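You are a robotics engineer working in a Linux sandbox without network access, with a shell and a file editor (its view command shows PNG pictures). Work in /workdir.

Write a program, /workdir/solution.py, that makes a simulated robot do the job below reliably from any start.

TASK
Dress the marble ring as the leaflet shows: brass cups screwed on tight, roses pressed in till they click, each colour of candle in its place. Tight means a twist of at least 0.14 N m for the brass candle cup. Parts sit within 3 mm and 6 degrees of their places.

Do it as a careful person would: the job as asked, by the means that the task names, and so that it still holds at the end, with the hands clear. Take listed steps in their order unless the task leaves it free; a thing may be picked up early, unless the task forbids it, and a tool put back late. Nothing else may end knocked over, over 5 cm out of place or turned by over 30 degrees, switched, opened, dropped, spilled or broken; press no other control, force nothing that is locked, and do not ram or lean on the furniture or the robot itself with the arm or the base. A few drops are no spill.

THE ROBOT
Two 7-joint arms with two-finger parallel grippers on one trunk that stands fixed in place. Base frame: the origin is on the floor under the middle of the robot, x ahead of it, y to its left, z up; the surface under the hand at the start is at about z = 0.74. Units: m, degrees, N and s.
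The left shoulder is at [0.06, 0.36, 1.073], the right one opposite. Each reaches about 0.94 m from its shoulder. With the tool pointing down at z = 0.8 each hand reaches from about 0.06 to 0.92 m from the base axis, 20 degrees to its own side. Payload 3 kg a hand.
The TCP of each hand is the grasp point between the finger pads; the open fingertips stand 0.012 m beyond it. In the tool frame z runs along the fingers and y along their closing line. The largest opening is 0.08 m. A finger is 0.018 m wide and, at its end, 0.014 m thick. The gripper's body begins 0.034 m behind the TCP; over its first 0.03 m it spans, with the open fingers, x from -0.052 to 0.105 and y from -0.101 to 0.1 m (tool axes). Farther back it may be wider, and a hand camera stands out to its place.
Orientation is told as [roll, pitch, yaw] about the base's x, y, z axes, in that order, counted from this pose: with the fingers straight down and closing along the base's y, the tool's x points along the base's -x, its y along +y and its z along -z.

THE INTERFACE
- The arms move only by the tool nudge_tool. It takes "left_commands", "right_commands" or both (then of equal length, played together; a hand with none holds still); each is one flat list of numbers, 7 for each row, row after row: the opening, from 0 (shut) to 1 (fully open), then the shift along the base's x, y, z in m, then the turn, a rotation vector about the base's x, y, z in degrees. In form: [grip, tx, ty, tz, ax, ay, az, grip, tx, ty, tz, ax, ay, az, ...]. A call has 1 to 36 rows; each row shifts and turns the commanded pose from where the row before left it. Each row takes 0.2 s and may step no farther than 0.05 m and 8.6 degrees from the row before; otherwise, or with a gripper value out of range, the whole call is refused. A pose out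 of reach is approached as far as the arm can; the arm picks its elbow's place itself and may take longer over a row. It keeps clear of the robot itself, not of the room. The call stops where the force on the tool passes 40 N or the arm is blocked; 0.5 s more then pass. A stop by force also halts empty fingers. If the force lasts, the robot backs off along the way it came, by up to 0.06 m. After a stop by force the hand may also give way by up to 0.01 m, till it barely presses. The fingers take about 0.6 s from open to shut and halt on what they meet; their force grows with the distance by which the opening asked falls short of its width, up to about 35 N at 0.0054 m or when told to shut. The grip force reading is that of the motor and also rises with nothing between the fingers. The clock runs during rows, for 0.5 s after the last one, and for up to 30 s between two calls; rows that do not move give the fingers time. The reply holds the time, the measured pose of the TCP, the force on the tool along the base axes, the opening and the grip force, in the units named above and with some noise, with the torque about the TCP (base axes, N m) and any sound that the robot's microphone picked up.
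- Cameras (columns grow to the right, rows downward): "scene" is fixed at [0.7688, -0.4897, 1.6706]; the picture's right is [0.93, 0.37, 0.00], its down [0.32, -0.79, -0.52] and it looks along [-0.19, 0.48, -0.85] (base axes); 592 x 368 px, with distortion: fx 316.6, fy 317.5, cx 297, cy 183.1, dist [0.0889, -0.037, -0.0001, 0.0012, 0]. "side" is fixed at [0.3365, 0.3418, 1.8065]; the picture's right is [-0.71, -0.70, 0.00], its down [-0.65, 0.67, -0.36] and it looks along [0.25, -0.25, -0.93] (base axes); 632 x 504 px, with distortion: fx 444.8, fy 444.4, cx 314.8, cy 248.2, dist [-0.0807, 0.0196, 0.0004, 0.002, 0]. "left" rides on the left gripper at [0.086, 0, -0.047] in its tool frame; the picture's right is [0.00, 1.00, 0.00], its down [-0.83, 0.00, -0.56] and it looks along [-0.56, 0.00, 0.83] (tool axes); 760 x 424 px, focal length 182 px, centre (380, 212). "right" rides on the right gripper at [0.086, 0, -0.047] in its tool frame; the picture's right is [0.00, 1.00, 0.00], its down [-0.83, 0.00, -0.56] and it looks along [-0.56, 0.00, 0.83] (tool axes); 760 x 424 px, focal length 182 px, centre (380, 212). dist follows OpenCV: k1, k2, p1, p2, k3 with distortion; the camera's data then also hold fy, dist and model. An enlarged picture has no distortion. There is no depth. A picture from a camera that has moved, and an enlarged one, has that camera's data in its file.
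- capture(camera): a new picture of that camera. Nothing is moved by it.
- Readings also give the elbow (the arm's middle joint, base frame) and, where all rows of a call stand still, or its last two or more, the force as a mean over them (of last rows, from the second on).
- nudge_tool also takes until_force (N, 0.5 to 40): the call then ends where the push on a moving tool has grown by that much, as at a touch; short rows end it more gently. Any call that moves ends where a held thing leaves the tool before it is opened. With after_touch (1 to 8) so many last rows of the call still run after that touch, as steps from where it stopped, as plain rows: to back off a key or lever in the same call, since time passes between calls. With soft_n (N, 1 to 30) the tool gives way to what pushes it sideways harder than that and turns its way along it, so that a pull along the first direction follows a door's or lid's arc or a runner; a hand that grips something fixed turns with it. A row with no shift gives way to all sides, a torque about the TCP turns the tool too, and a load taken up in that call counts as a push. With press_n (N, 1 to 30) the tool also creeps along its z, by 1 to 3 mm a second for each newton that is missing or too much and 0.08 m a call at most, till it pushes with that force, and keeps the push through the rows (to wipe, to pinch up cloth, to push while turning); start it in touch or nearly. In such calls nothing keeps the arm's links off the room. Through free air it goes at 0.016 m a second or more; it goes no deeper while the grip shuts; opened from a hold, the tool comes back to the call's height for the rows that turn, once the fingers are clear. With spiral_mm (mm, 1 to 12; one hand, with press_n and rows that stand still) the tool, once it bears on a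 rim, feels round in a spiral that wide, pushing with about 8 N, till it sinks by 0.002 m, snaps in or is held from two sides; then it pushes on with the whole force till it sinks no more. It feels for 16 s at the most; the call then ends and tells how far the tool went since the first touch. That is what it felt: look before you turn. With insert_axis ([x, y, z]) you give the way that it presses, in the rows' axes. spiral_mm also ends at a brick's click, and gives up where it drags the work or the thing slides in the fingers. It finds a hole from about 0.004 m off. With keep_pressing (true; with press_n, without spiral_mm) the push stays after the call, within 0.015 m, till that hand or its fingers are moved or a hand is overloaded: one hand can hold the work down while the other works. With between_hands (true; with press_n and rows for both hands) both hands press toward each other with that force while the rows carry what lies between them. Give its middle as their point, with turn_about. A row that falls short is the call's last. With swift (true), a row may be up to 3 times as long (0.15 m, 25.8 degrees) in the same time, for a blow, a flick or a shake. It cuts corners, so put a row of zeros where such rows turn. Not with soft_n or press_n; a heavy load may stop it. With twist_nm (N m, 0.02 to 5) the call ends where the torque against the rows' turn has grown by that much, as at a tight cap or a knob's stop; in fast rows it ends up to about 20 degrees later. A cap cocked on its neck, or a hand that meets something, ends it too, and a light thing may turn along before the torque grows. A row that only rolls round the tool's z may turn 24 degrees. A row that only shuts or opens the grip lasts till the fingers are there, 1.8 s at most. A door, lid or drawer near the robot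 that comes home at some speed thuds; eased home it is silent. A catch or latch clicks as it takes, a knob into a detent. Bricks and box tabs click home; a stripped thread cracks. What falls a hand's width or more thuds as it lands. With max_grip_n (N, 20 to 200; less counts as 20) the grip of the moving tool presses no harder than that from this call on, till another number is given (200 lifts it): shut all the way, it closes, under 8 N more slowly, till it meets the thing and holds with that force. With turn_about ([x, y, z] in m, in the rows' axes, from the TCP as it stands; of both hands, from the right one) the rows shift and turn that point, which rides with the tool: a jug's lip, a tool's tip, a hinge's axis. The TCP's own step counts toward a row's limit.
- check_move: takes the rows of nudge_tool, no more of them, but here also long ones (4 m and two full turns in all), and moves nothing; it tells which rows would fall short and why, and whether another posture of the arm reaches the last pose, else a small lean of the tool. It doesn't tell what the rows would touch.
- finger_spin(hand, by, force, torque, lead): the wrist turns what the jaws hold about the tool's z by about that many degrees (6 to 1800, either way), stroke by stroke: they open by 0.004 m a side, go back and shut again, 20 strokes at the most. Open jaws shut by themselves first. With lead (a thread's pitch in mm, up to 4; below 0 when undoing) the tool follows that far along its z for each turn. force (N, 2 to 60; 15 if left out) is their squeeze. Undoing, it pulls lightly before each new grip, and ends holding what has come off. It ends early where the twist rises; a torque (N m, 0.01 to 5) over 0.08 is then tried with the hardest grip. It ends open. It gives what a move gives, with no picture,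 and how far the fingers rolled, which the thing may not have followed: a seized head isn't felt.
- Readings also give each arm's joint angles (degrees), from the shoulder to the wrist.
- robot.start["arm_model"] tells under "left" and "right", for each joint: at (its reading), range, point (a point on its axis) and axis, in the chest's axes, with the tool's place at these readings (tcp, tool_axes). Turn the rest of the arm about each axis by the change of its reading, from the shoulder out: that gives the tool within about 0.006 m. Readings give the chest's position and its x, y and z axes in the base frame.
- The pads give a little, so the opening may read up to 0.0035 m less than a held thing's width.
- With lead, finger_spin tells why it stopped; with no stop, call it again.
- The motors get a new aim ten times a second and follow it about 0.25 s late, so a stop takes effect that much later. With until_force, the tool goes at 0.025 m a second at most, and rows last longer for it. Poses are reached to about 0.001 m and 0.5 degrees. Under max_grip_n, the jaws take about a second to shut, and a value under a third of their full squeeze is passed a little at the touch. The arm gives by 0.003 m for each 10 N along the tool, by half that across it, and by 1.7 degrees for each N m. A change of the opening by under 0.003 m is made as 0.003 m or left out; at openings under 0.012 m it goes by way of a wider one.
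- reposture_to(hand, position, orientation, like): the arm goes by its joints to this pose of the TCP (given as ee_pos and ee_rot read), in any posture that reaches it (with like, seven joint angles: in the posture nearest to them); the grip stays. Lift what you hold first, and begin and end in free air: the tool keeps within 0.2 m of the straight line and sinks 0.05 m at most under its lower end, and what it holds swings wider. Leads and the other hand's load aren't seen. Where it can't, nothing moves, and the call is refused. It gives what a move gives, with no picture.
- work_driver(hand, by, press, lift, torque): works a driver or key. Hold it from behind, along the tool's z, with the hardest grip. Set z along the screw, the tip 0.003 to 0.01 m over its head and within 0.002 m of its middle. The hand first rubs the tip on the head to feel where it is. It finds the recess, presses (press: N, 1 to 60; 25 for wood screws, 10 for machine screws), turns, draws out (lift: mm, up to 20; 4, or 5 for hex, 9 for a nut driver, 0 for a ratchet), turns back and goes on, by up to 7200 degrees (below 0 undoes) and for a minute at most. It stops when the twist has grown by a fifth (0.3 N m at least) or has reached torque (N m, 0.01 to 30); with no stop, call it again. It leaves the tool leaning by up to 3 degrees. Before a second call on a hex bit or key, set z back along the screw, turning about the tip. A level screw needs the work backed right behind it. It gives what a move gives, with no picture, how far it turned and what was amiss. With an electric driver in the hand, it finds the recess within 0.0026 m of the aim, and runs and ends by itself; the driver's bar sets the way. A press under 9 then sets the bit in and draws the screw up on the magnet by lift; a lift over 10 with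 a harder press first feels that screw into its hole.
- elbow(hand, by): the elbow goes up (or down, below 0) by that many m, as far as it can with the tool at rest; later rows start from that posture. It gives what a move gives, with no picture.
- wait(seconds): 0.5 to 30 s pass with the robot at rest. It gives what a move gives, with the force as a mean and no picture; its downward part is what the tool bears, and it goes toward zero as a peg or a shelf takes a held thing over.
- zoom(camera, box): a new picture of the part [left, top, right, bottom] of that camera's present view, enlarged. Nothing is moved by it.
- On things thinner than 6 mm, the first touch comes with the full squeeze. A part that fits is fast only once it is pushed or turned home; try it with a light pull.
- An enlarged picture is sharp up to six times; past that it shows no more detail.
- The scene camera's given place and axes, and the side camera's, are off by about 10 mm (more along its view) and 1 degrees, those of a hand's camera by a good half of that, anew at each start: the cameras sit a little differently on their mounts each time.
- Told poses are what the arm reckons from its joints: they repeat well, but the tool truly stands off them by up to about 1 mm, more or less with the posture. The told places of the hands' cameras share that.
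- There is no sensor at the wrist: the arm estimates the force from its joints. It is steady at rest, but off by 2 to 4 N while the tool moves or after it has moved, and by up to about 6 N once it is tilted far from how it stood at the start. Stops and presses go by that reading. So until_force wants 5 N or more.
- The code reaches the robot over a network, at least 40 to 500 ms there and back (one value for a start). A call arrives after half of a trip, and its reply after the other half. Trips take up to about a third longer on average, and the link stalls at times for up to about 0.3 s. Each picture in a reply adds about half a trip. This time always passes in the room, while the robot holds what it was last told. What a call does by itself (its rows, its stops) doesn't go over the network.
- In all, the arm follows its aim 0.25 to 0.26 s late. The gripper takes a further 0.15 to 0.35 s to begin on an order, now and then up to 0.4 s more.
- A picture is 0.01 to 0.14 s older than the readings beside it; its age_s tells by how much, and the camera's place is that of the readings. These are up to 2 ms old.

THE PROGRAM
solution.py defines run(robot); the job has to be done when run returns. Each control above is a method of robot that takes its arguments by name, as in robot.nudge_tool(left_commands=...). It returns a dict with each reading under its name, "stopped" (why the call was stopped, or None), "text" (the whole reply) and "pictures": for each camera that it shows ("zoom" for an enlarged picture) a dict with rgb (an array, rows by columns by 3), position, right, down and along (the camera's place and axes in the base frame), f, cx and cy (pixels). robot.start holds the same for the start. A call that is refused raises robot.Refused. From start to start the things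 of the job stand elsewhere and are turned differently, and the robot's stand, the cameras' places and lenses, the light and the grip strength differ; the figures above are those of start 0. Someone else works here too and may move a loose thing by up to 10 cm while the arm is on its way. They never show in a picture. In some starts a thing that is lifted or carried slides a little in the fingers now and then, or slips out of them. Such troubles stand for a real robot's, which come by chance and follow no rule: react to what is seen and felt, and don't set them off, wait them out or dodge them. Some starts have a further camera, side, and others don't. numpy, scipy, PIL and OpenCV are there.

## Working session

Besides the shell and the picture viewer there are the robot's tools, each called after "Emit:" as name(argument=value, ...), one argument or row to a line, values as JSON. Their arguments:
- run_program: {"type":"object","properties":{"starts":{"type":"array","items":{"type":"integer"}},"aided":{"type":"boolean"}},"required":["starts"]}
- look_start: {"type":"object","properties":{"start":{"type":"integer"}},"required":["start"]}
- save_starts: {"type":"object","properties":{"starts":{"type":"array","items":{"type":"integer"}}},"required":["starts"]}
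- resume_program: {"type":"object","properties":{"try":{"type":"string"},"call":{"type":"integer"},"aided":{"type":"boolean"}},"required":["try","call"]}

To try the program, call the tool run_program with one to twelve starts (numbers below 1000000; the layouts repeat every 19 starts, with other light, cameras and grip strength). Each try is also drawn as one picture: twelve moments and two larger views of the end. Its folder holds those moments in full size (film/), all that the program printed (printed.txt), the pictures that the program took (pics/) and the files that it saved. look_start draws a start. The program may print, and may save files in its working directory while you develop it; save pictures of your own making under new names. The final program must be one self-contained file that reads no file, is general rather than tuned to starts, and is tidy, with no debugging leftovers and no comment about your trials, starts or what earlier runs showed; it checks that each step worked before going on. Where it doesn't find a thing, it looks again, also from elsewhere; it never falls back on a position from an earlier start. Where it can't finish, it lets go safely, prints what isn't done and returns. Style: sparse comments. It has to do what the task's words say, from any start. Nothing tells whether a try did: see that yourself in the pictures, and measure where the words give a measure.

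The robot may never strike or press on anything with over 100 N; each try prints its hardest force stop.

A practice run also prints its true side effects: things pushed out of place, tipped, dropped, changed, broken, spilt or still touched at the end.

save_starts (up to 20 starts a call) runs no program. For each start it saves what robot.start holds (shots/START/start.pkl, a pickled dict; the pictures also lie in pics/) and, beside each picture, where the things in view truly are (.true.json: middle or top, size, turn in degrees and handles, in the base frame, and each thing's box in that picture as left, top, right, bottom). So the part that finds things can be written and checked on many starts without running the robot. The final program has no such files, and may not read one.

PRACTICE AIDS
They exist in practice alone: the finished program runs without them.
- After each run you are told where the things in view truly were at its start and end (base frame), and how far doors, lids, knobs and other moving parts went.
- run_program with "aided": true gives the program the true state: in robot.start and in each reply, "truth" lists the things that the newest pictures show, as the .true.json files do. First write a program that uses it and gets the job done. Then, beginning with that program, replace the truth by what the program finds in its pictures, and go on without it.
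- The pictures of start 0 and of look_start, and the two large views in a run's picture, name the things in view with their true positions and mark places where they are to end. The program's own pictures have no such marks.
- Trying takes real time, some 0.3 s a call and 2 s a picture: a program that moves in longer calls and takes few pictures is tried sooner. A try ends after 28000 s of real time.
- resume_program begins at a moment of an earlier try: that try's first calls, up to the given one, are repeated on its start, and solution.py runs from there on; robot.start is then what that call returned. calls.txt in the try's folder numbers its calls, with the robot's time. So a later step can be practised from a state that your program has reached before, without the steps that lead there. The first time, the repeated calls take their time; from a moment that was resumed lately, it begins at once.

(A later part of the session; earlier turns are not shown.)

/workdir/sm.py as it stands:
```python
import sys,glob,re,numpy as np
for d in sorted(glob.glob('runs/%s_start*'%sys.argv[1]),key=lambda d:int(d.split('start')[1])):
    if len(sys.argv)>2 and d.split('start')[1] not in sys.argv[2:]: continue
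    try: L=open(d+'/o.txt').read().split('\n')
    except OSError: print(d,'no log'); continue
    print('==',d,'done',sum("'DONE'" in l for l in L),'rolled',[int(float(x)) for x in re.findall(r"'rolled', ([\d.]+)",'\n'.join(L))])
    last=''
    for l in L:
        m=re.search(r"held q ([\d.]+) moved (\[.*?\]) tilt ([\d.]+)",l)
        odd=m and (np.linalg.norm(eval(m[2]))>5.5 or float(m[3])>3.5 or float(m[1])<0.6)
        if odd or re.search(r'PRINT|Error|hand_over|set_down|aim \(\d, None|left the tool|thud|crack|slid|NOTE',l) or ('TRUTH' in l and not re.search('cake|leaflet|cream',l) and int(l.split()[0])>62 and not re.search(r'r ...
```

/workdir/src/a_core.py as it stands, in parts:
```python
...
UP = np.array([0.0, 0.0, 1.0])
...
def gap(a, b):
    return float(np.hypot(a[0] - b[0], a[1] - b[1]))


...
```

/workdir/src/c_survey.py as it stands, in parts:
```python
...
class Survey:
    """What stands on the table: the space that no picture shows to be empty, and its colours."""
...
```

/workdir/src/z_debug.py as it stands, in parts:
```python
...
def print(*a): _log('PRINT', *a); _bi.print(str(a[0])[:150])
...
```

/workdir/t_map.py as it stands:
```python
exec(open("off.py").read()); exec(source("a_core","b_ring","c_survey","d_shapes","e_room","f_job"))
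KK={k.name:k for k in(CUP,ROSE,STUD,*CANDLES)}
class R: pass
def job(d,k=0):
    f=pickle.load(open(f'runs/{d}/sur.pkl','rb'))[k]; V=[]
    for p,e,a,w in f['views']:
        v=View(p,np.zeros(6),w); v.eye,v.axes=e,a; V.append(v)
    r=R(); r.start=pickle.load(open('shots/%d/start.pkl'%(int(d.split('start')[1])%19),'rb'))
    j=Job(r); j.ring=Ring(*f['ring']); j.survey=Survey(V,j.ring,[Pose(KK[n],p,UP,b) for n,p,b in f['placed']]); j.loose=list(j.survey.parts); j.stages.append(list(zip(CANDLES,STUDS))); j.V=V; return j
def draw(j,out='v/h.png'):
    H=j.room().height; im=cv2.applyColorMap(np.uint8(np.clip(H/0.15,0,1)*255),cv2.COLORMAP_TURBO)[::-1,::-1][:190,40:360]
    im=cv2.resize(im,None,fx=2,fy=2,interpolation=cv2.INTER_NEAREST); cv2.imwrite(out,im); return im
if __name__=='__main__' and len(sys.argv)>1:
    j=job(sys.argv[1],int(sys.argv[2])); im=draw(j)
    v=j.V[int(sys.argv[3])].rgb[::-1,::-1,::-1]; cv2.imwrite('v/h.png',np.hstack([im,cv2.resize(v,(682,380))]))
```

Emit:
run_program(
  starts=[0,1,3,5,6,7,9,12],
  aided=true,
)

```text
start 0: the program ran to its end; ended at 1658 s after 811 calls; force stops 0; side effects: none; picture: runs/023_start0/film.png
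truly, at the start (base frame, m): red dinner candle middle [0.488, -0.057, 0.776], turned -133.0 degrees; yellow dinner candle middle [0.666, -0.12, 0.796], turned -72.0 degrees; green dinner candle middle [0.717, -0.28, 0.806], turned -72.0 degrees; purple dinner candle middle [0.683, -0.173, 0.816], turned -72.0 degrees; brass candle cup middle [0.654, 0.186, 0.755], turned 174.0 degrees; brass candle cup middle [0.657, 0.341, 0.755], turned -123.0 degrees; brass candle cup middle [0.649, -0.386, 0.755], turned -143.0 degrees; brass candle cup middle [0.818, -0.275, 0.755], turned 80.0 degrees; pink wax rose middle [0.721, 0.507, 0.757], turned 48.0 degrees; pink wax rose middle [0.659, 0.434, 0.757], turned 80.0 degrees; pink wax rose middle [0.502, 0.197, 0.757], turned 166.0 degrees; pink wax rose middle [0.615, 0.26, 0.757], turned -11.0 degrees; candle block middle [0.692, -0.2, 0.757], turned -72.0 degrees; rose rack middle [0.73, 0.3, 0.75], turned -90.0 degrees; yellow wax cake wedge middle [0.625, -0.465, 0.763], turned 110.0 degrees; marble ring middle [0.684, 0.04, 0.756], turned -90.0 degrees
truly, at the end (base frame, m): red dinner candle middle [0.627, 0.094, 0.813], turned -100.0 degrees; yellow dinner candle middle [0.738, 0.09, 0.823], turned -167.0 degrees; green dinner candle middle [0.733, -0.02, 0.833], turned -129.0 degrees; purple dinner candle middle [0.624, -0.017, 0.843], turned -38.0 degrees; brass candle cup middle [0.737, 0.09, 0.779], turned -125.0 degrees; brass candle cup middle [0.627, 0.094, 0.779], turned -118.0 degrees; brass candle cup middle [0.623, -0.016, 0.779], turned -70.0 degrees; brass candle cup middle [0.734, -0.02, 0.779], turned 114.0 degrees; pink wax rose middle [0.683, 0.115, 0.769], turned 3.0 degrees; pink wax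 rose middle [0.758, 0.035, 0.769], turned 12.0 degrees; pink wax rose middle [0.602, 0.039, 0.769], turned 80.0 degrees; pink wax rose middle [0.678, -0.041, 0.769], turned 112.0 degrees; pink wax cake wedge middle [0.62, -0.565, 0.763], turned 80.0 degrees; yellow wax cake wedge middle [0.625, -0.465, 0.763], turned 110.0 degrees; teal cake stand middle [0.67, -0.72, 0.758], turned -90.0 degrees; brown wax cake wedge middle [0.725, -0.56, 0.763], turned 60.0 degrees
Setback: forced drop.
Setback: forced drop.
Setback: forced drop.
Setback: forced wick.
The ring is dressed.

start 1: the program ran to its end; ended at 2000 s after 758 calls; force stops 0; side effects: none; picture: runs/023_start1/film.png
truly, at the start (base frame, m): red dinner candle middle [0.657, -0.206, 0.776], turned 136.0 degrees; yellow dinner candle middle [0.535, -0.163, 0.796], turned -94.0 degrees; green dinner candle middle [0.525, -0.331, 0.806], turned -94.0 degrees; purple dinner candle middle [0.532, -0.219, 0.816], turned -94.0 degrees; brass candle cup middle [0.395, 0.076, 0.755], turned 84.0 degrees; brass candle cup middle [0.433, 0.263, 0.755], turned -47.0 degrees; brass candle cup middle [0.424, 0.016, 0.755], turned 57.0 degrees; brass candle cup middle [0.759, -0.308, 0.755], turned -169.0 degrees; pink wax rose middle [0.526, 0.37, 0.757], turned 156.0 degrees; pink wax rose middle [0.736, 0.311, 0.757], turned 87.0 degrees; pink wax rose middle [0.425, 0.188, 0.757], turned 107.0 degrees; pink wax rose middle [0.655, 0.462, 0.757], turned 3.0 degrees; rose rack middle [0.63, 0.3, 0.75], turned -90.0 degrees; candle block middle [0.53, -0.247, 0.757], turned -94.0 degrees; cream centre candle middle [0.625, -0.46, 0.785], turned -90.0 degrees; marble ring middle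 [0.584, 0.04, 0.756], turned -90.0 degrees
truly, at the end (base frame, m): red dinner candle middle [0.657, -0.206, 0.776], turned 136.0 degrees; yellow dinner candle middle [0.535, -0.163, 0.796], turned -94.0 degrees; green dinner candle middle [0.525, -0.331, 0.806], turned -94.0 degrees; purple dinner candle middle [0.532, -0.219, 0.816], turned -94.0 degrees; brass candle cup middle [0.642, 0.095, 0.779], turned 113.0 degrees; brass candle cup middle [0.528, -0.011, 0.779], turned -87.0 degrees; brass candle cup middle [0.532, 0.099, 0.779], turned 56.0 degrees; brass candle cup middle [0.579, 0.07, 0.755], turned -55.0 degrees; pink wax rose middle [0.526, 0.37, 0.757], turned 156.0 degrees; pink wax rose middle [0.736, 0.311, 0.757], turned 87.0 degrees; pink wax rose middle [0.425, 0.188, 0.757], turned 107.0 degrees; pink wax rose middle [0.655, 0.462, 0.757], turned 3.0 degrees; pink wax cake wedge middle [0.52, -0.565, 0.763], turned 80.0 degrees; yellow wax cake wedge middle [0.525, -0.465, 0.763], turned 110.0 degrees; teal cake stand middle [0.57, -0.72, 0.758], turned -90.0 degrees; brown wax cake wedge middle [0.625, -0.56, 0.763], turned 60.0 degrees
Setback: forced drop.
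Setback: the cup cannot be reached.
Setback: the cup cannot be reached.
Setback: the cup cannot be reached.
Setback: the cup cannot be reached.
Setback: the cup cannot be reached.
Setback: the cup cannot be reached.
Setback: the cup cannot be reached.
Setback: the cup cannot be reached.
Setback: the cup cannot be reached.
Setback: the cup cannot be reached.
Setback: the cup cannot be reached.
Setback: the cup cannot be reached.
Setback: the cup cannot be reached.
Setback: the cup cannot be reached.
Setback: the cup cannot be reached.
Setback: the cup cannot be reached.
Not done: 1 x cup.
Not done: 4 x rose.
Not done: 1 x purple candle.
Not done: 1 x green candle.
Not done: 1 x yellow candle.
Not done: 1 x red candle.

start 3: the program ran to its end; ended at 1694 s after 800 calls; force stops 0; side effects: none; picture: runs/023_start3/film.png
truly, at the start (base frame, m): red dinner candle middle [0.708, -0.231, 0.776], turned -47.0 degrees; yellow dinner candle middle [0.601, -0.17, 0.796], turned -85.0 degrees; green dinner candle middle [0.617, -0.338, 0.806], turned -85.0 degrees; purple dinner candle middle [0.607, -0.226, 0.816], turned -85.0 degrees; brass candle cup middle [0.43, 0.23, 0.755], turned 50.0 degrees; brass candle cup middle [0.675, 0.451, 0.755], turned -155.0 degrees; brass candle cup middle [0.747, -0.356, 0.755], turned -140.0 degrees; brass candle cup middle [0.516, -0.252, 0.755], turned 70.0 degrees; pink wax rose middle [0.486, 0.275, 0.757], turned 13.0 degrees; pink wax rose middle [0.814, 0.317, 0.757], turned -21.0 degrees; pink wax rose middle [0.499, 0.222, 0.757], turned -94.0 degrees; pink wax rose middle [0.733, 0.143, 0.757], turned -26.0 degrees; rose rack middle [0.63, 0.25, 0.75], turned -90.0 degrees; yellow wax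 cake wedge middle [0.525, -0.515, 0.763], turned 110.0 degrees; candle block middle [0.609, -0.254, 0.757], turned -85.0 degrees; cream centre candle middle [0.625, -0.51, 0.785], turned -90.0 degrees
truly, at the end (base frame, m): red dinner candle middle [0.529, 0.048, 0.813], turned -87.0 degrees; yellow dinner candle middle [0.638, 0.049, 0.823], turned -134.0 degrees; green dinner candle middle [0.639, -0.062, 0.833], turned -129.0 degrees; purple dinner candle middle [0.529, -0.063, 0.843], turned 51.0 degrees; brass candle cup middle [0.639, 0.048, 0.779], turned 56.0 degrees; brass candle cup middle [0.528, 0.048, 0.779], turned -151.0 degrees; brass candle cup middle [0.529, -0.062, 0.779], turned 172.0 degrees; brass candle cup middle [0.639, -0.062, 0.779], turned 78.0 degrees; pink wax rose middle [0.506, -0.007, 0.769], turned 18.0 degrees; pink wax rose middle [0.583, 0.071, 0.769], turned -52.0 degrees; pink wax rose middle [0.662, -0.007, 0.769], turned 172.0 degrees; pink wax rose middle [0.584, -0.085, 0.769], turned 148.0 degrees; pink wax cake wedge middle [0.52, -0.615, 0.763], turned 80.0 degrees; yellow wax cake wedge middle [0.525, -0.515, 0.763], turned 110.0 degrees; cream centre candle middle [0.625, -0.51, 0.785], turned -90.0 degrees; brown wax cake wedge middle [0.625, -0.61, 0.763], turned 60.0 degrees
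Setback: forced drop.
Setback: forced drop.
Setback: forced wick.
Setback: the right hand was stopped on its way: stopped in row 4 (right hand): the held thing left the tool; the commanded pose is now the measured on
Setback: forced drop.
The ring is dressed.

start 5: the program ran to its end; ended at 1451 s after 783 calls; force stops 1, the hardest at 40 N; side effects: none; picture: runs/023_start5/film.png
truly, at the start (base frame, m): red dinner candle middle [0.549, -0.277, 0.776], turned 86.0 degrees; yellow dinner candle middle [0.651, -0.117, 0.796], turned -96.0 degrees; green dinner candle middle [0.635, -0.285, 0.806], turned -96.0 degrees; purple dinner candle middle [0.646, -0.173, 0.816], turned -96.0 degrees; brass candle cup middle [0.727, 0.236, 0.755], turned -121.0 degrees; brass candle cup middle [0.417, 0.287, 0.755], turned -172.0 degrees; brass candle cup middle [0.681, -0.052, 0.755], turned -110.0 degrees; brass candle cup middle [0.72, -0.175, 0.755], turned -139.0 degrees; pink wax rose middle [0.41, 0.178, 0.757], turned 143.0 degrees; pink wax rose middle [0.506, 0.324, 0.757], turned -75.0 degrees; pink wax rose middle [0.589, 0.502, 0.757], turned 88.0 degrees; pink wax rose middle [0.765, 0.475, 0.757], turned 121.0 degrees; marble ring middle [0.584, 0.09, 0.756], turned -90.0 degrees; rose rack middle [0.63, 0.35, 0.75], turned -90.0 degrees; candle block middle [0.643, -0.201, 0.757], turned -96.0 degrees; leaflet middle [0.872, 0.077, 0.873], turned -92.0 degrees
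truly, at the end (base frame, m): red dinner candle middle [0.529, 0.142, 0.813], turned 48.0 degrees; yellow dinner candle middle [0.64, 0.145, 0.823], turned -132.0 degrees; green dinner candle middle [0.642, 0.033, 0.833], turned -125.0 degrees; purple dinner candle middle [0.532, 0.032, 0.843], turned -139.0 degrees; brass candle cup middle [0.64, 0.144, 0.779], turned -120.0 degrees; brass candle cup middle [0.532, 0.032, 0.779], turned -169.0 degrees; brass candle cup middle [0.53, 0.142, 0.779], turned 101.0 degrees; brass candle cup middle [0.642, 0.034, 0.779], turned 80.0 degrees; pink wax rose middle [0.664, 0.09, 0.769], turned 47.0 degrees; pink wax rose middle [0.584, 0.166, 0.769], turned 108.0 degrees; pink wax rose middle [0.508, 0.087, 0.769], turned 125.0 degrees; pink wax rose middle [0.587, 0.01, 0.769], turned 128.0 degrees; pink wax cake wedge middle [0.52, -0.515, 0.763], turned 80.0 degrees; teal cake stand middle [0.57, -0.67, 0.758], turned -90.0 degrees; yellow wax cake wedge middle [0.525, -0.415, 0.763], turned 110.0 degrees; brown wax cake wedge middle [0.625, -0.51, 0.763], turned 60.0 degrees
Setback: forced drop.
Setback: forced drop.
Setback: forced drop.
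The ring is dressed.

start 6: the program ran to its end; ended at 1957 s after 975 calls; force stops 0; side effects: none; picture: runs/023_start6/film.png
truly, at the start (base frame, m): red dinner candle middle [0.47, -0.21, 0.776], turned 98.0 degrees; yellow dinner candle middle [0.644, -0.257, 0.796], turned -98.0 degrees; green dinner candle middle [0.62, -0.423, 0.806], turned -98.0 degrees; purple dinner candle middle [0.636, -0.312, 0.816], turned -98.0 degrees; brass candle cup middle [0.759, 0.132, 0.755], turned 36.0 degrees; brass candle cup middle [0.42, 0.097, 0.755], turned 93.0 degrees; brass candle cup middle [0.437, -0.399, 0.755], turned 22.0 degrees; brass candle cup middle [0.51, -0.323, 0.755], turned 121.0 degrees; pink wax rose middle [0.52, 0.326, 0.757], turned -5.0 degrees; pink wax rose middle [0.787, 0.251, 0.757], turned 126.0 degrees; pink wax rose middle [0.706, 0.17, 0.757], turned 96.0 degrees; pink wax rose middle [0.513, 0.126, 0.757], turned 104.0 degrees; cream centre candle middle [0.625, -0.56, 0.785], turned -90.0 degrees; yellow wax cake wedge middle [0.525, -0.565, 0.763], turned 110.0 degrees; candle block middle [0.632, -0.34, 0.757], turned -98.0 degrees; rose rack middle [0.63, 0.2, 0.75], turned -90.0 degrees
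truly, at the end (base frame, m): red dinner candle middle [0.527, -0.004, 0.813], turned 95.0 degrees; yellow dinner candle middle [0.637, -0.002, 0.823], turned -60.0 degrees; green dinner candle middle [0.64, -0.112, 0.833], turned -124.0 degrees; purple dinner candle middle [0.531, -0.114, 0.843], turned -145.0 degrees; brass candle cup middle [0.638, -0.002, 0.779], turned 1.0 degrees; brass candle cup middle [0.527, -0.004, 0.779], turned 98.0 degrees; brass candle cup middle [0.53, -0.115, 0.779], turned 179.0 degrees; brass candle cup middle [0.64, -0.112, 0.779], turned 138.0 degrees; pink wax rose middle [0.506, -0.06, 0.769], turned -115.0 degrees; pink wax rose middle [0.582, 0.02, 0.769], turned 119.0 degrees; pink wax rose middle [0.662, -0.056, 0.769], turned -1.0 degrees; pink wax rose middle [0.586, -0.136, 0.769], turned 101.0 degrees; yellow wax cake wedge middle [0.525, -0.565, 0.763], turned 110.0 degrees; pink wax cake wedge middle [0.52, -0.665, 0.763], turned 80.0 degrees; cream centre candle middle [0.625, -0.56, 0.785], turned -90.0 degrees; brown wax cake wedge middle [0.625, -0.66, 0.763], turned 60.0 degrees
Setback: forced drop.
Setback: the cup is not where it was.
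Setback: the left arm cannot get there.
Setback: the left arm cannot get there.
Setback: forced drop.
Setback: forced drop.
Setback: forced wick.
The ring is dressed.

start 7: the program ran to its end; ended at 2710 s after 1228 calls; force stops 0; side effects: none; picture: runs/023_start7/film.png
truly, at the start (base frame, m): red dinner candle middle [0.685, -0.302, 0.776], turned -44.0 degrees; yellow dinner candle middle [0.563, -0.222, 0.796], turned -72.0 degrees; green dinner candle middle [0.616, -0.381, 0.806], turned -72.0 degrees; purple dinner candle middle [0.581, -0.275, 0.816], turned -72.0 degrees; brass candle cup middle [0.721, 0.225, 0.755], turned -177.0 degrees; brass candle cup middle [0.734, 0.391, 0.755], turned 141.0 degrees; brass candle cup middle [0.431, -0.295, 0.755], turned 24.0 degrees; brass candle cup middle [0.739, -0.426, 0.755], turned 163.0 degrees; pink wax rose middle [0.349, 0.168, 0.757], turned 20.0 degrees; pink wax rose middle [0.656, 0.348, 0.757], turned 162.0 degrees; pink wax rose middle [0.338, 0.084, 0.757], turned 27.0 degrees; pink wax rose middle [0.688, -0.217, 0.757], turned -78.0 degrees; candle block middle [0.59, -0.302, 0.757], turned -72.0 degrees; rose rack middle [0.63, 0.2, 0.75], turned -90.0 degrees; yellow wax cake wedge middle [0.525, -0.565, 0.763], turned 110.0 degrees; marble ring middle [0.584, -0.06, 0.756], turned -90.0 degrees
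truly, at the end (base frame, m): red dinner candle middle [0.617, -0.068, 0.758], turned -144.0 degrees; yellow dinner candle middle [0.642, -0.005, 0.823], turned -70.0 degrees; green dinner candle middle [0.616, -0.381, 0.806], turned -72.0 degrees; purple dinner candle middle [0.478, 0.153, 0.806], turned -22.0 degrees; brass candle cup middle [0.532, -0.003, 0.779], turned -164.0 degrees; brass candle cup middle [0.642, -0.005, 0.779], turned 140.0 degrees; brass candle cup middle [0.641, -0.115, 0.779], turned -57.0 degrees; brass candle cup middle [0.53, -0.113, 0.779], turned 42.0 degrees; pink wax rose middle [0.587, 0.019, 0.769], turned 29.0 degrees; pink wax rose middle [0.664, -0.06, 0.769], turned -111.0 degrees; pink wax rose middle [0.585, -0.137, 0.769], turned 7.0 degrees; pink wax rose middle [0.508, -0.058, 0.769], turned 33.0 degrees; yellow wax cake wedge middle [0.525, -0.565, 0.763], turned 110.0 degrees; pink wax cake wedge middle [0.52, -0.665, 0.763], turned 80.0 degrees; cream centre candle middle [0.625, -0.56, 0.785], turned -90.0 degrees; brown wax cake wedge middle [0.625, -0.66, 0.763], turned 60.0 degrees
Setback: forced drop.
Setback: the cup is not where it was.
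Setback: forced drop.
Setback: forced wick.
Setback: forced drop.
Setback: the red candle is not seen in its cup.
Setback: the red candle is not seen in its cup.
Setback: the red candle is not seen in its cup.
Setback: the red candle is not seen in its cup.
Setback: the red candle is not seen in its cup.
Setback: the red candle is not seen in its cup.
Setback: the red candle is not seen in its cup.
Setback: the red candle is not seen in its cup.
Setback: the red candle is not seen in its cup.
Setback: the red candle is not seen in its cup.
Setback: the red candle is not seen in its cup.
Setback: the red candle is not seen in its cup.
Not done: 1 x purple candle.
Not done: 1 x green candle.
Not done: 1 x red candle.

start 9: the program ran to its end; ended at 1399 s after 695 calls; force stops 0; side effects: none; picture: runs/023_start9/film.png
truly, at the start (base frame, m): red dinner candle middle [0.492, 0.114, 0.776], turned 53.0 degrees; yellow dinner candle middle [0.512, -0.092, 0.796], turned -60.0 degrees; green dinner candle middle [0.596, -0.237, 0.806], turned -60.0 degrees; purple dinner candle middle [0.54, -0.14, 0.816], turned -60.0 degrees; brass candle cup middle [0.497, 0.406, 0.755], turned -3.0 degrees; brass candle cup middle [0.578, 0.366, 0.755], turned -157.0 degrees; brass candle cup middle [0.675, -0.252, 0.755], turned -132.0 degrees; brass candle cup middle [0.583, -0.317, 0.755], turned -166.0 degrees; pink wax rose middle [0.761, 0.491, 0.757], turned 41.0 degrees; pink wax rose middle [0.612, 0.246, 0.757], turned -155.0 degrees; pink wax rose middle [0.526, 0.264, 0.757], turned 57.0 degrees; pink wax rose middle [0.782, 0.224, 0.757], turned 55.0 degrees; cream centre candle middle [0.675, -0.41, 0.785], turned -90.0 degrees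; candle block middle [0.554, -0.165, 0.757], turned -60.0 degrees; yellow wax cake wedge middle [0.575, -0.415, 0.763], turned 110.0 degrees; rose rack middle [0.68, 0.35, 0.75], turned -90.0 degrees
truly, at the end (base frame, m): red dinner candle middle [0.492, 0.114, 0.776], turned 53.0 degrees; yellow dinner candle middle [0.512, -0.092, 0.796], turned -60.0 degrees; green dinner candle middle [0.596, -0.237, 0.806], turned -60.0 degrees; purple dinner candle middle [0.54, -0.14, 0.816], turned -60.0 degrees; brass candle cup middle [0.595, 0.341, 0.755], turned 129.0 degrees; brass candle cup middle [0.578, 0.367, 0.755], turned -157.0 degrees; brass candle cup middle [0.574, 0.028, 0.779], turned -155.0 degrees; brass candle cup middle [0.684, 0.026, 0.779], turned -100.0 degrees; pink wax rose middle [0.761, 0.491, 0.757], turned 41.0 degrees; pink wax rose middle [0.615, 0.254, 0.752], turned -165.0 degrees; pink wax rose middle [0.526, 0.264, 0.757], turned 57.0 degrees; pink wax rose middle [0.782, 0.224, 0.757], turned 55.0 degrees; pink wax cake wedge middle [0.57, -0.515, 0.763], turned 80.0 degrees; teal cake stand middle [0.62, -0.67, 0.758], turned -90.0 degrees; yellow wax cake wedge middle [0.575, -0.415, 0.763], turned 110.0 degrees; brown wax cake wedge middle [0.675, -0.51, 0.763], turned 60.0 degrees
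Setback: forced drop.
Setback: no loose cup is seen.
Setback: no loose cup is seen.
Setback: no loose cup is seen.
Setback: no loose cup is seen.
Setback: no loose cup is seen.
Setback: no loose cup is seen.
Setback: no loose cup is seen.
Setback: no loose cup is seen.
Setback: no loose cup is seen.
Setback: no loose cup is seen.
Setback: no loose cup is seen.
Setback: no loose cup is seen.
Setback: no loose cup is seen.
Setback: no loose cup is seen.
Setback: no loose cup is seen.
Setback: no loose cup is seen.
Not done: 2 x cup.
Not done: 4 x rose.
Not done: 1 x purple candle.
Not done: 1 x green candle.
Not done: 1 x yellow candle.
Not done: 1 x red candle.

start 12: the program ran to its end; ended at 1842 s after 968 calls; force stops 0; side effects: cr purple is still touched; picture: runs/023_start12/film.png
truly, at the start (base frame, m): red dinner candle middle [0.707, -0.22, 0.776], turned 33.0 degrees; yellow dinner candle middle [0.612, -0.24, 0.796], turned -82.0 degrees; green dinner candle middle [0.636, -0.406, 0.806], turned -82.0 degrees; purple dinner candle middle [0.62, -0.295, 0.816], turned -82.0 degrees; brass candle cup middle [0.621, 0.275, 0.755], turned 4.0 degrees; brass candle cup middle [0.441, 0.263, 0.755], turned 175.0 degrees; brass candle cup middle [0.432, -0.07, 0.755], turned 152.0 degrees; brass candle cup middle [0.756, -0.432, 0.755], turned -36.0 degrees; pink wax rose middle [0.448, 0.118, 0.757], turned -13.0 degrees; pink wax rose middle [0.766, 0.12, 0.757], turned -83.0 degrees; pink wax rose middle [0.609, 0.21, 0.757], turned 101.0 degrees; pink wax rose middle [0.437, 0.201, 0.757], turned 110.0 degrees; candle block middle [0.624, -0.323, 0.757], turned -82.0 degrees; rose rack middle [0.68, 0.2, 0.75], turned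 -90.0 degrees; marble ring middle [0.634, -0.06, 0.756], turned -90.0 degrees; yellow wax cake wedge middle [0.575, -0.565, 0.763], turned 110.0 degrees
truly, at the end (base frame, m): red dinner candle middle [0.583, -0.004, 0.813], turned 66.0 degrees; yellow dinner candle middle [0.692, -0.008, 0.823], turned -22.0 degrees; green dinner candle middle [0.69, -0.118, 0.833], turned -56.0 degrees; purple dinner candle middle [0.441, -0.599, 1.071], turned -129.0 degrees; brass candle cup middle [0.693, -0.008, 0.779], turned 57.0 degrees; brass candle cup middle [0.582, -0.004, 0.779], turned 121.0 degrees; brass candle cup middle [0.579, -0.115, 0.779], turned 135.0 degrees; brass candle cup middle [0.689, -0.118, 0.779], turned -53.0 degrees; pink wax rose middle [0.714, -0.064, 0.769], turned 85.0 degrees; pink wax rose middle [0.558, -0.059, 0.769], turned -169.0 degrees; pink wax rose middle [0.633, -0.139, 0.769], turned 136.0 degrees; pink wax rose middle [0.638, 0.017, 0.769], turned 97.0 degrees; yellow wax cake wedge middle [0.575, -0.565, 0.763], turned 110.0 degrees; pink wax cake wedge middle [0.57, -0.665, 0.763], turned 80.0 degrees; cream centre candle middle [0.675, -0.56, 0.785], turned -90.0 degrees; brown wax cake wedge middle [0.675, -0.66, 0.763], turned 60.0 degrees
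Setback: the cup is not where it was.
Setback: forced drop.
Setback: forced drop.
Setback: the purple candle did not come up.
Setback: forced wick.
Setback: forced drop.
Setback: there is no room for the hand.
Setback: there is no room for the hand.
Setback: there is no room for the hand.
Setback: there is no room for the hand.
Setback: there is no room for the hand.
Setback: there is no room for the hand.
Setback: there is no room for the hand.
Setback: there is no room for the hand.
Setback: there is no room for the hand.
Not done: 1 x purple candle.
```

```bash
cd /workdir; python sm.py 023 12 | tail -42 | head -28; python sm.py 023 9 | head -8; python sm.py 023 7 | grep -A8 "drop candle"; python sm.py 023 6 | grep -B3 "cannot get"
```

```text
537 1194 TRUTH pink wax rose [0.639, 0.209, 0.758] 140 78.0
538 1196 PRINT Setback: forced drop.
578 1265 NOTE any rose q 0.88 guess [643.0, 209.0, 763.0] tilt 0 fit tilt 144 to -4 ('err', [1.9, 0.8, -2.9], 140)
598 1297 set_down ([416.0, 39.0, 755.0], 120)
607 1304 NOTE any rose q 0.94 guess [416.0, 39.0, 755.0] tilt 120 fit tilt 180 to -180 ('err', [0.5, 0.1, -2.5], 180)
628 1335 set_down ([419.0, 40.0, 755.0], 104)
637 1341 NOTE any rose q 0.84 guess [419.0, 40.0, 755.0] tilt 104 fit tilt 93 to -1 ('err', [0.1, 0.1, -0.2], 90)
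654 1367 set_down ([413.0, 40.0, 756.0], 50)
663 1373 NOTE any rose q 0.96 guess [413.0, 40.0, 756.0] tilt 50 fit tilt 50 to -8 ('err', [0.7, -0.3, -1.4], 51)
734 1469 PRINT Setback: the purple candle did not come up.
736 1474 TRUTH purple dinner candle [0.413, 0.041, 0.832] 0 -46.0
737 1478 TRUTH purple dinner candle [0.413, 0.041, 0.807] 0 -45.0
740 1481 set_down ([412.0, 40.0, 801.0], 0)
779 1550 NOTE any purple candle q 0.99 guess [411.0, 41.0, 802.0] tilt 0 fit tilt 0 to 0 ('err', [-0.2, -0.3, 0.1], 0)
819 1604 NOTE forced wick 0.0009
819 1604 PRINT Setback: forced wick.
827 1618 set_down ([500.0, 152.0, 781.0], 1)
866 1684 NOTE any yellow candle q 0.96 guess [501.0, 153.0, 782.0] tilt 0 fit tilt 0 to 0 ('err', [0.0, 0.3, -0.1], 0)
912 1743 NOTE forced drop candle [512.0, -53.0, 915.0]
913 1745 TRUTH purple dinner candle [0.517, -0.038, 0.773] 69 -125.0
914 1746 PRINT Setback: forced drop.
919 1756 set_down ([412.0, 40.0, 790.0], 0)
957 1821 NOTE any purple candle q 1.00 guess [498.0, -38.0, 764.0] tilt 109 fit tilt 69 to 3 ('err', [-0.3, -0.7, -2.1], 69)
967 1837 set_down TROUBLE there is no room for the hand
967 1837 PRINT Setback: there is no room for the hand.
967 1837 set_down TROUBLE there is no room for the hand
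967 1837 PRINT Setback: there is no room for the hand.
967 1837 set_down TROUBLE there is no room for the hand
== runs/023_start9 done 2 rolled [1074, 1075]
 81  130 NOTE forced drop cup [617.0, 249.0, 825.0]
 82  131 TRUTH brass candle cup [0.602, 0.334, 0.755] 90 134.0
 82  131 TRUTH pink wax rose [0.615, 0.254, 0.752] 50 -165.0
 83  132 TRUTH brass candle cup [0.595, 0.341, 0.755] 88 129.0
 83  132 PRINT Setback: forced drop.
123  201 NOTE any rose q 0.95 guess [617.0, 257.0, 763.0] tilt 0 fit tilt 52 to 62 ('err', [0.8, 0.7, 0.3], 50)
231  544 PRINT Setback: no loose cup is seen.
735 1696 NOTE forced drop candle [593.0, -122.0, 856.0]
736 1698 TRUTH red dinner candle [0.617, -0.068, 0.758] 77 -144.0
737 1699 PRINT Setback: forced drop.
742 1711 set_down ([412.0, 60.0, 761.0], 0)
780 1788 PRINT Setback: the red candle is not seen in its cup.
818 1869 PRINT Setback: the red candle is not seen in its cup.
856 1943 PRINT Setback: the red candle is not seen in its cup.
894 2024 PRINT Setback: the red candle is not seen in its cup.
932 2102 PRINT Setback: the red candle is not seen in its cup.
281  640 NOTE any cup q 1.00 guess [402.0, -311.0, 755.0] tilt 0 fit tilt 0 to 0 ('err', [0.6, -0.2, -0.6], 0)
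283  647 NOTE check left hand would fall short: row 5, 6 (row 5: the arm would meet the other arm; short by 0.011 m and 0.0 degrees; another posture of the arm reaches th
285  651 NOTE check left hand would fall short: row 5, 6 (row 5: the arm would meet the other arm; short by 0.011 m and 0.0 degrees; another posture of the arm reaches th
285  651 PRINT Setback: the left arm cannot get there.
323  715 NOTE any cup q 1.00 guess [403.0, -311.0, 755.0] tilt 0 fit tilt 0 to 0 ('err', [0.6, -0.3, -0.3], 0)
325  722 NOTE check left hand would fall short: row 5, 6, 7 (row 5: the arm would meet the other arm; short by 0.137 m and 10.0 degrees; another posture of the arm reache
327  724 NOTE check left hand would fall short: row 5, 6, 7 (row 5: the arm would meet the other arm; short by 0.134 m and 10.0 degrees; another posture of the arm reache
327  724 PRINT Setback: the left arm cannot get there.
```

```bash
cd /workdir; cat > t_miss.py <<'E'
exec(open('t_map.py').read().split("if __name__")[0])
_fp=Survey.find_parts
def fp(self,name,coloured):
    labels,_=ndimage.label(coloured); got=list(_fp(self,name,coloured))
    for label,box in enumerate(ndimage.find_objects(labels),1):
        k,i,j=np.nonzero(labels[box]==label)
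        if len(k)<8: continue
        h=self.LEVELS[k+box[0].start]; P=self.cells[i+box[1].start,j+box[2].start]+h[:,None]*UP
        s,a=np.linalg.eigh(np.cov(P.T)); m=P.mean(0)
        ok=any(gap(p.middle,m)<0.01 for p in got)
        if (not ok or abs(a[2,2])<0.9 and np.sqrt(12*s[2])>0.05) and not (name=='pink' and len(k)>600): print('  ',name,'OK' if ok else 'no',len(k),m.round(3),(1000*np.sqrt(12*abs(s))).round(),'h',h.min(),h.max())
    return got
Survey.find_parts=fp
for d in sys.argv[1:]:
    print(d); j=job(d,-1)
ims=[v.rgb[::-1,::-1,::-1][100:400,180:580] for v in (j.V[2],j.V[3],j.V[8],j.V[9])]
cv2.imwrite('v/h.png',np.hstack(ims))
E
python t_miss.py 023_start9 023_start1 023_start7
```

```text
023_start9
   gold no 514 [0.587 0.353 0.759] [29. 36. 57.] h 0.008 0.04
   red no 10 [0.522 0.058 0.756] [ 7.  7. 19.] h 0.008 0.022
   red no 11 [0.522 0.11  0.756] [ 7.  8. 20.] h 0.008 0.022
023_start1
   red no 12 [0.475 0.021 0.756] [ 6. 12. 19.] h 0.008 0.022
   red no 14 [0.477 0.07  0.756] [ 7. 10. 20.] h 0.008 0.022
023_start7
   gold no 13 [ 0.533 -0.542  0.77 ] [ 0.  7. 46.] h 0.03 0.03
   gold no 17 [ 0.563 -0.221  0.77 ] [ 0. 17. 19.] h 0.03 0.03
   gold no 13 [ 0.579 -0.274  0.77 ] [ 0. 15. 18.] h 0.03 0.03
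   red no 10 [ 0.478 -0.082  0.753] [ 7.  7. 19.] h 0.008 0.022
   red no 10 [ 0.478 -0.03   0.755] [ 6.  8. 20.] h 0.008 0.022
```

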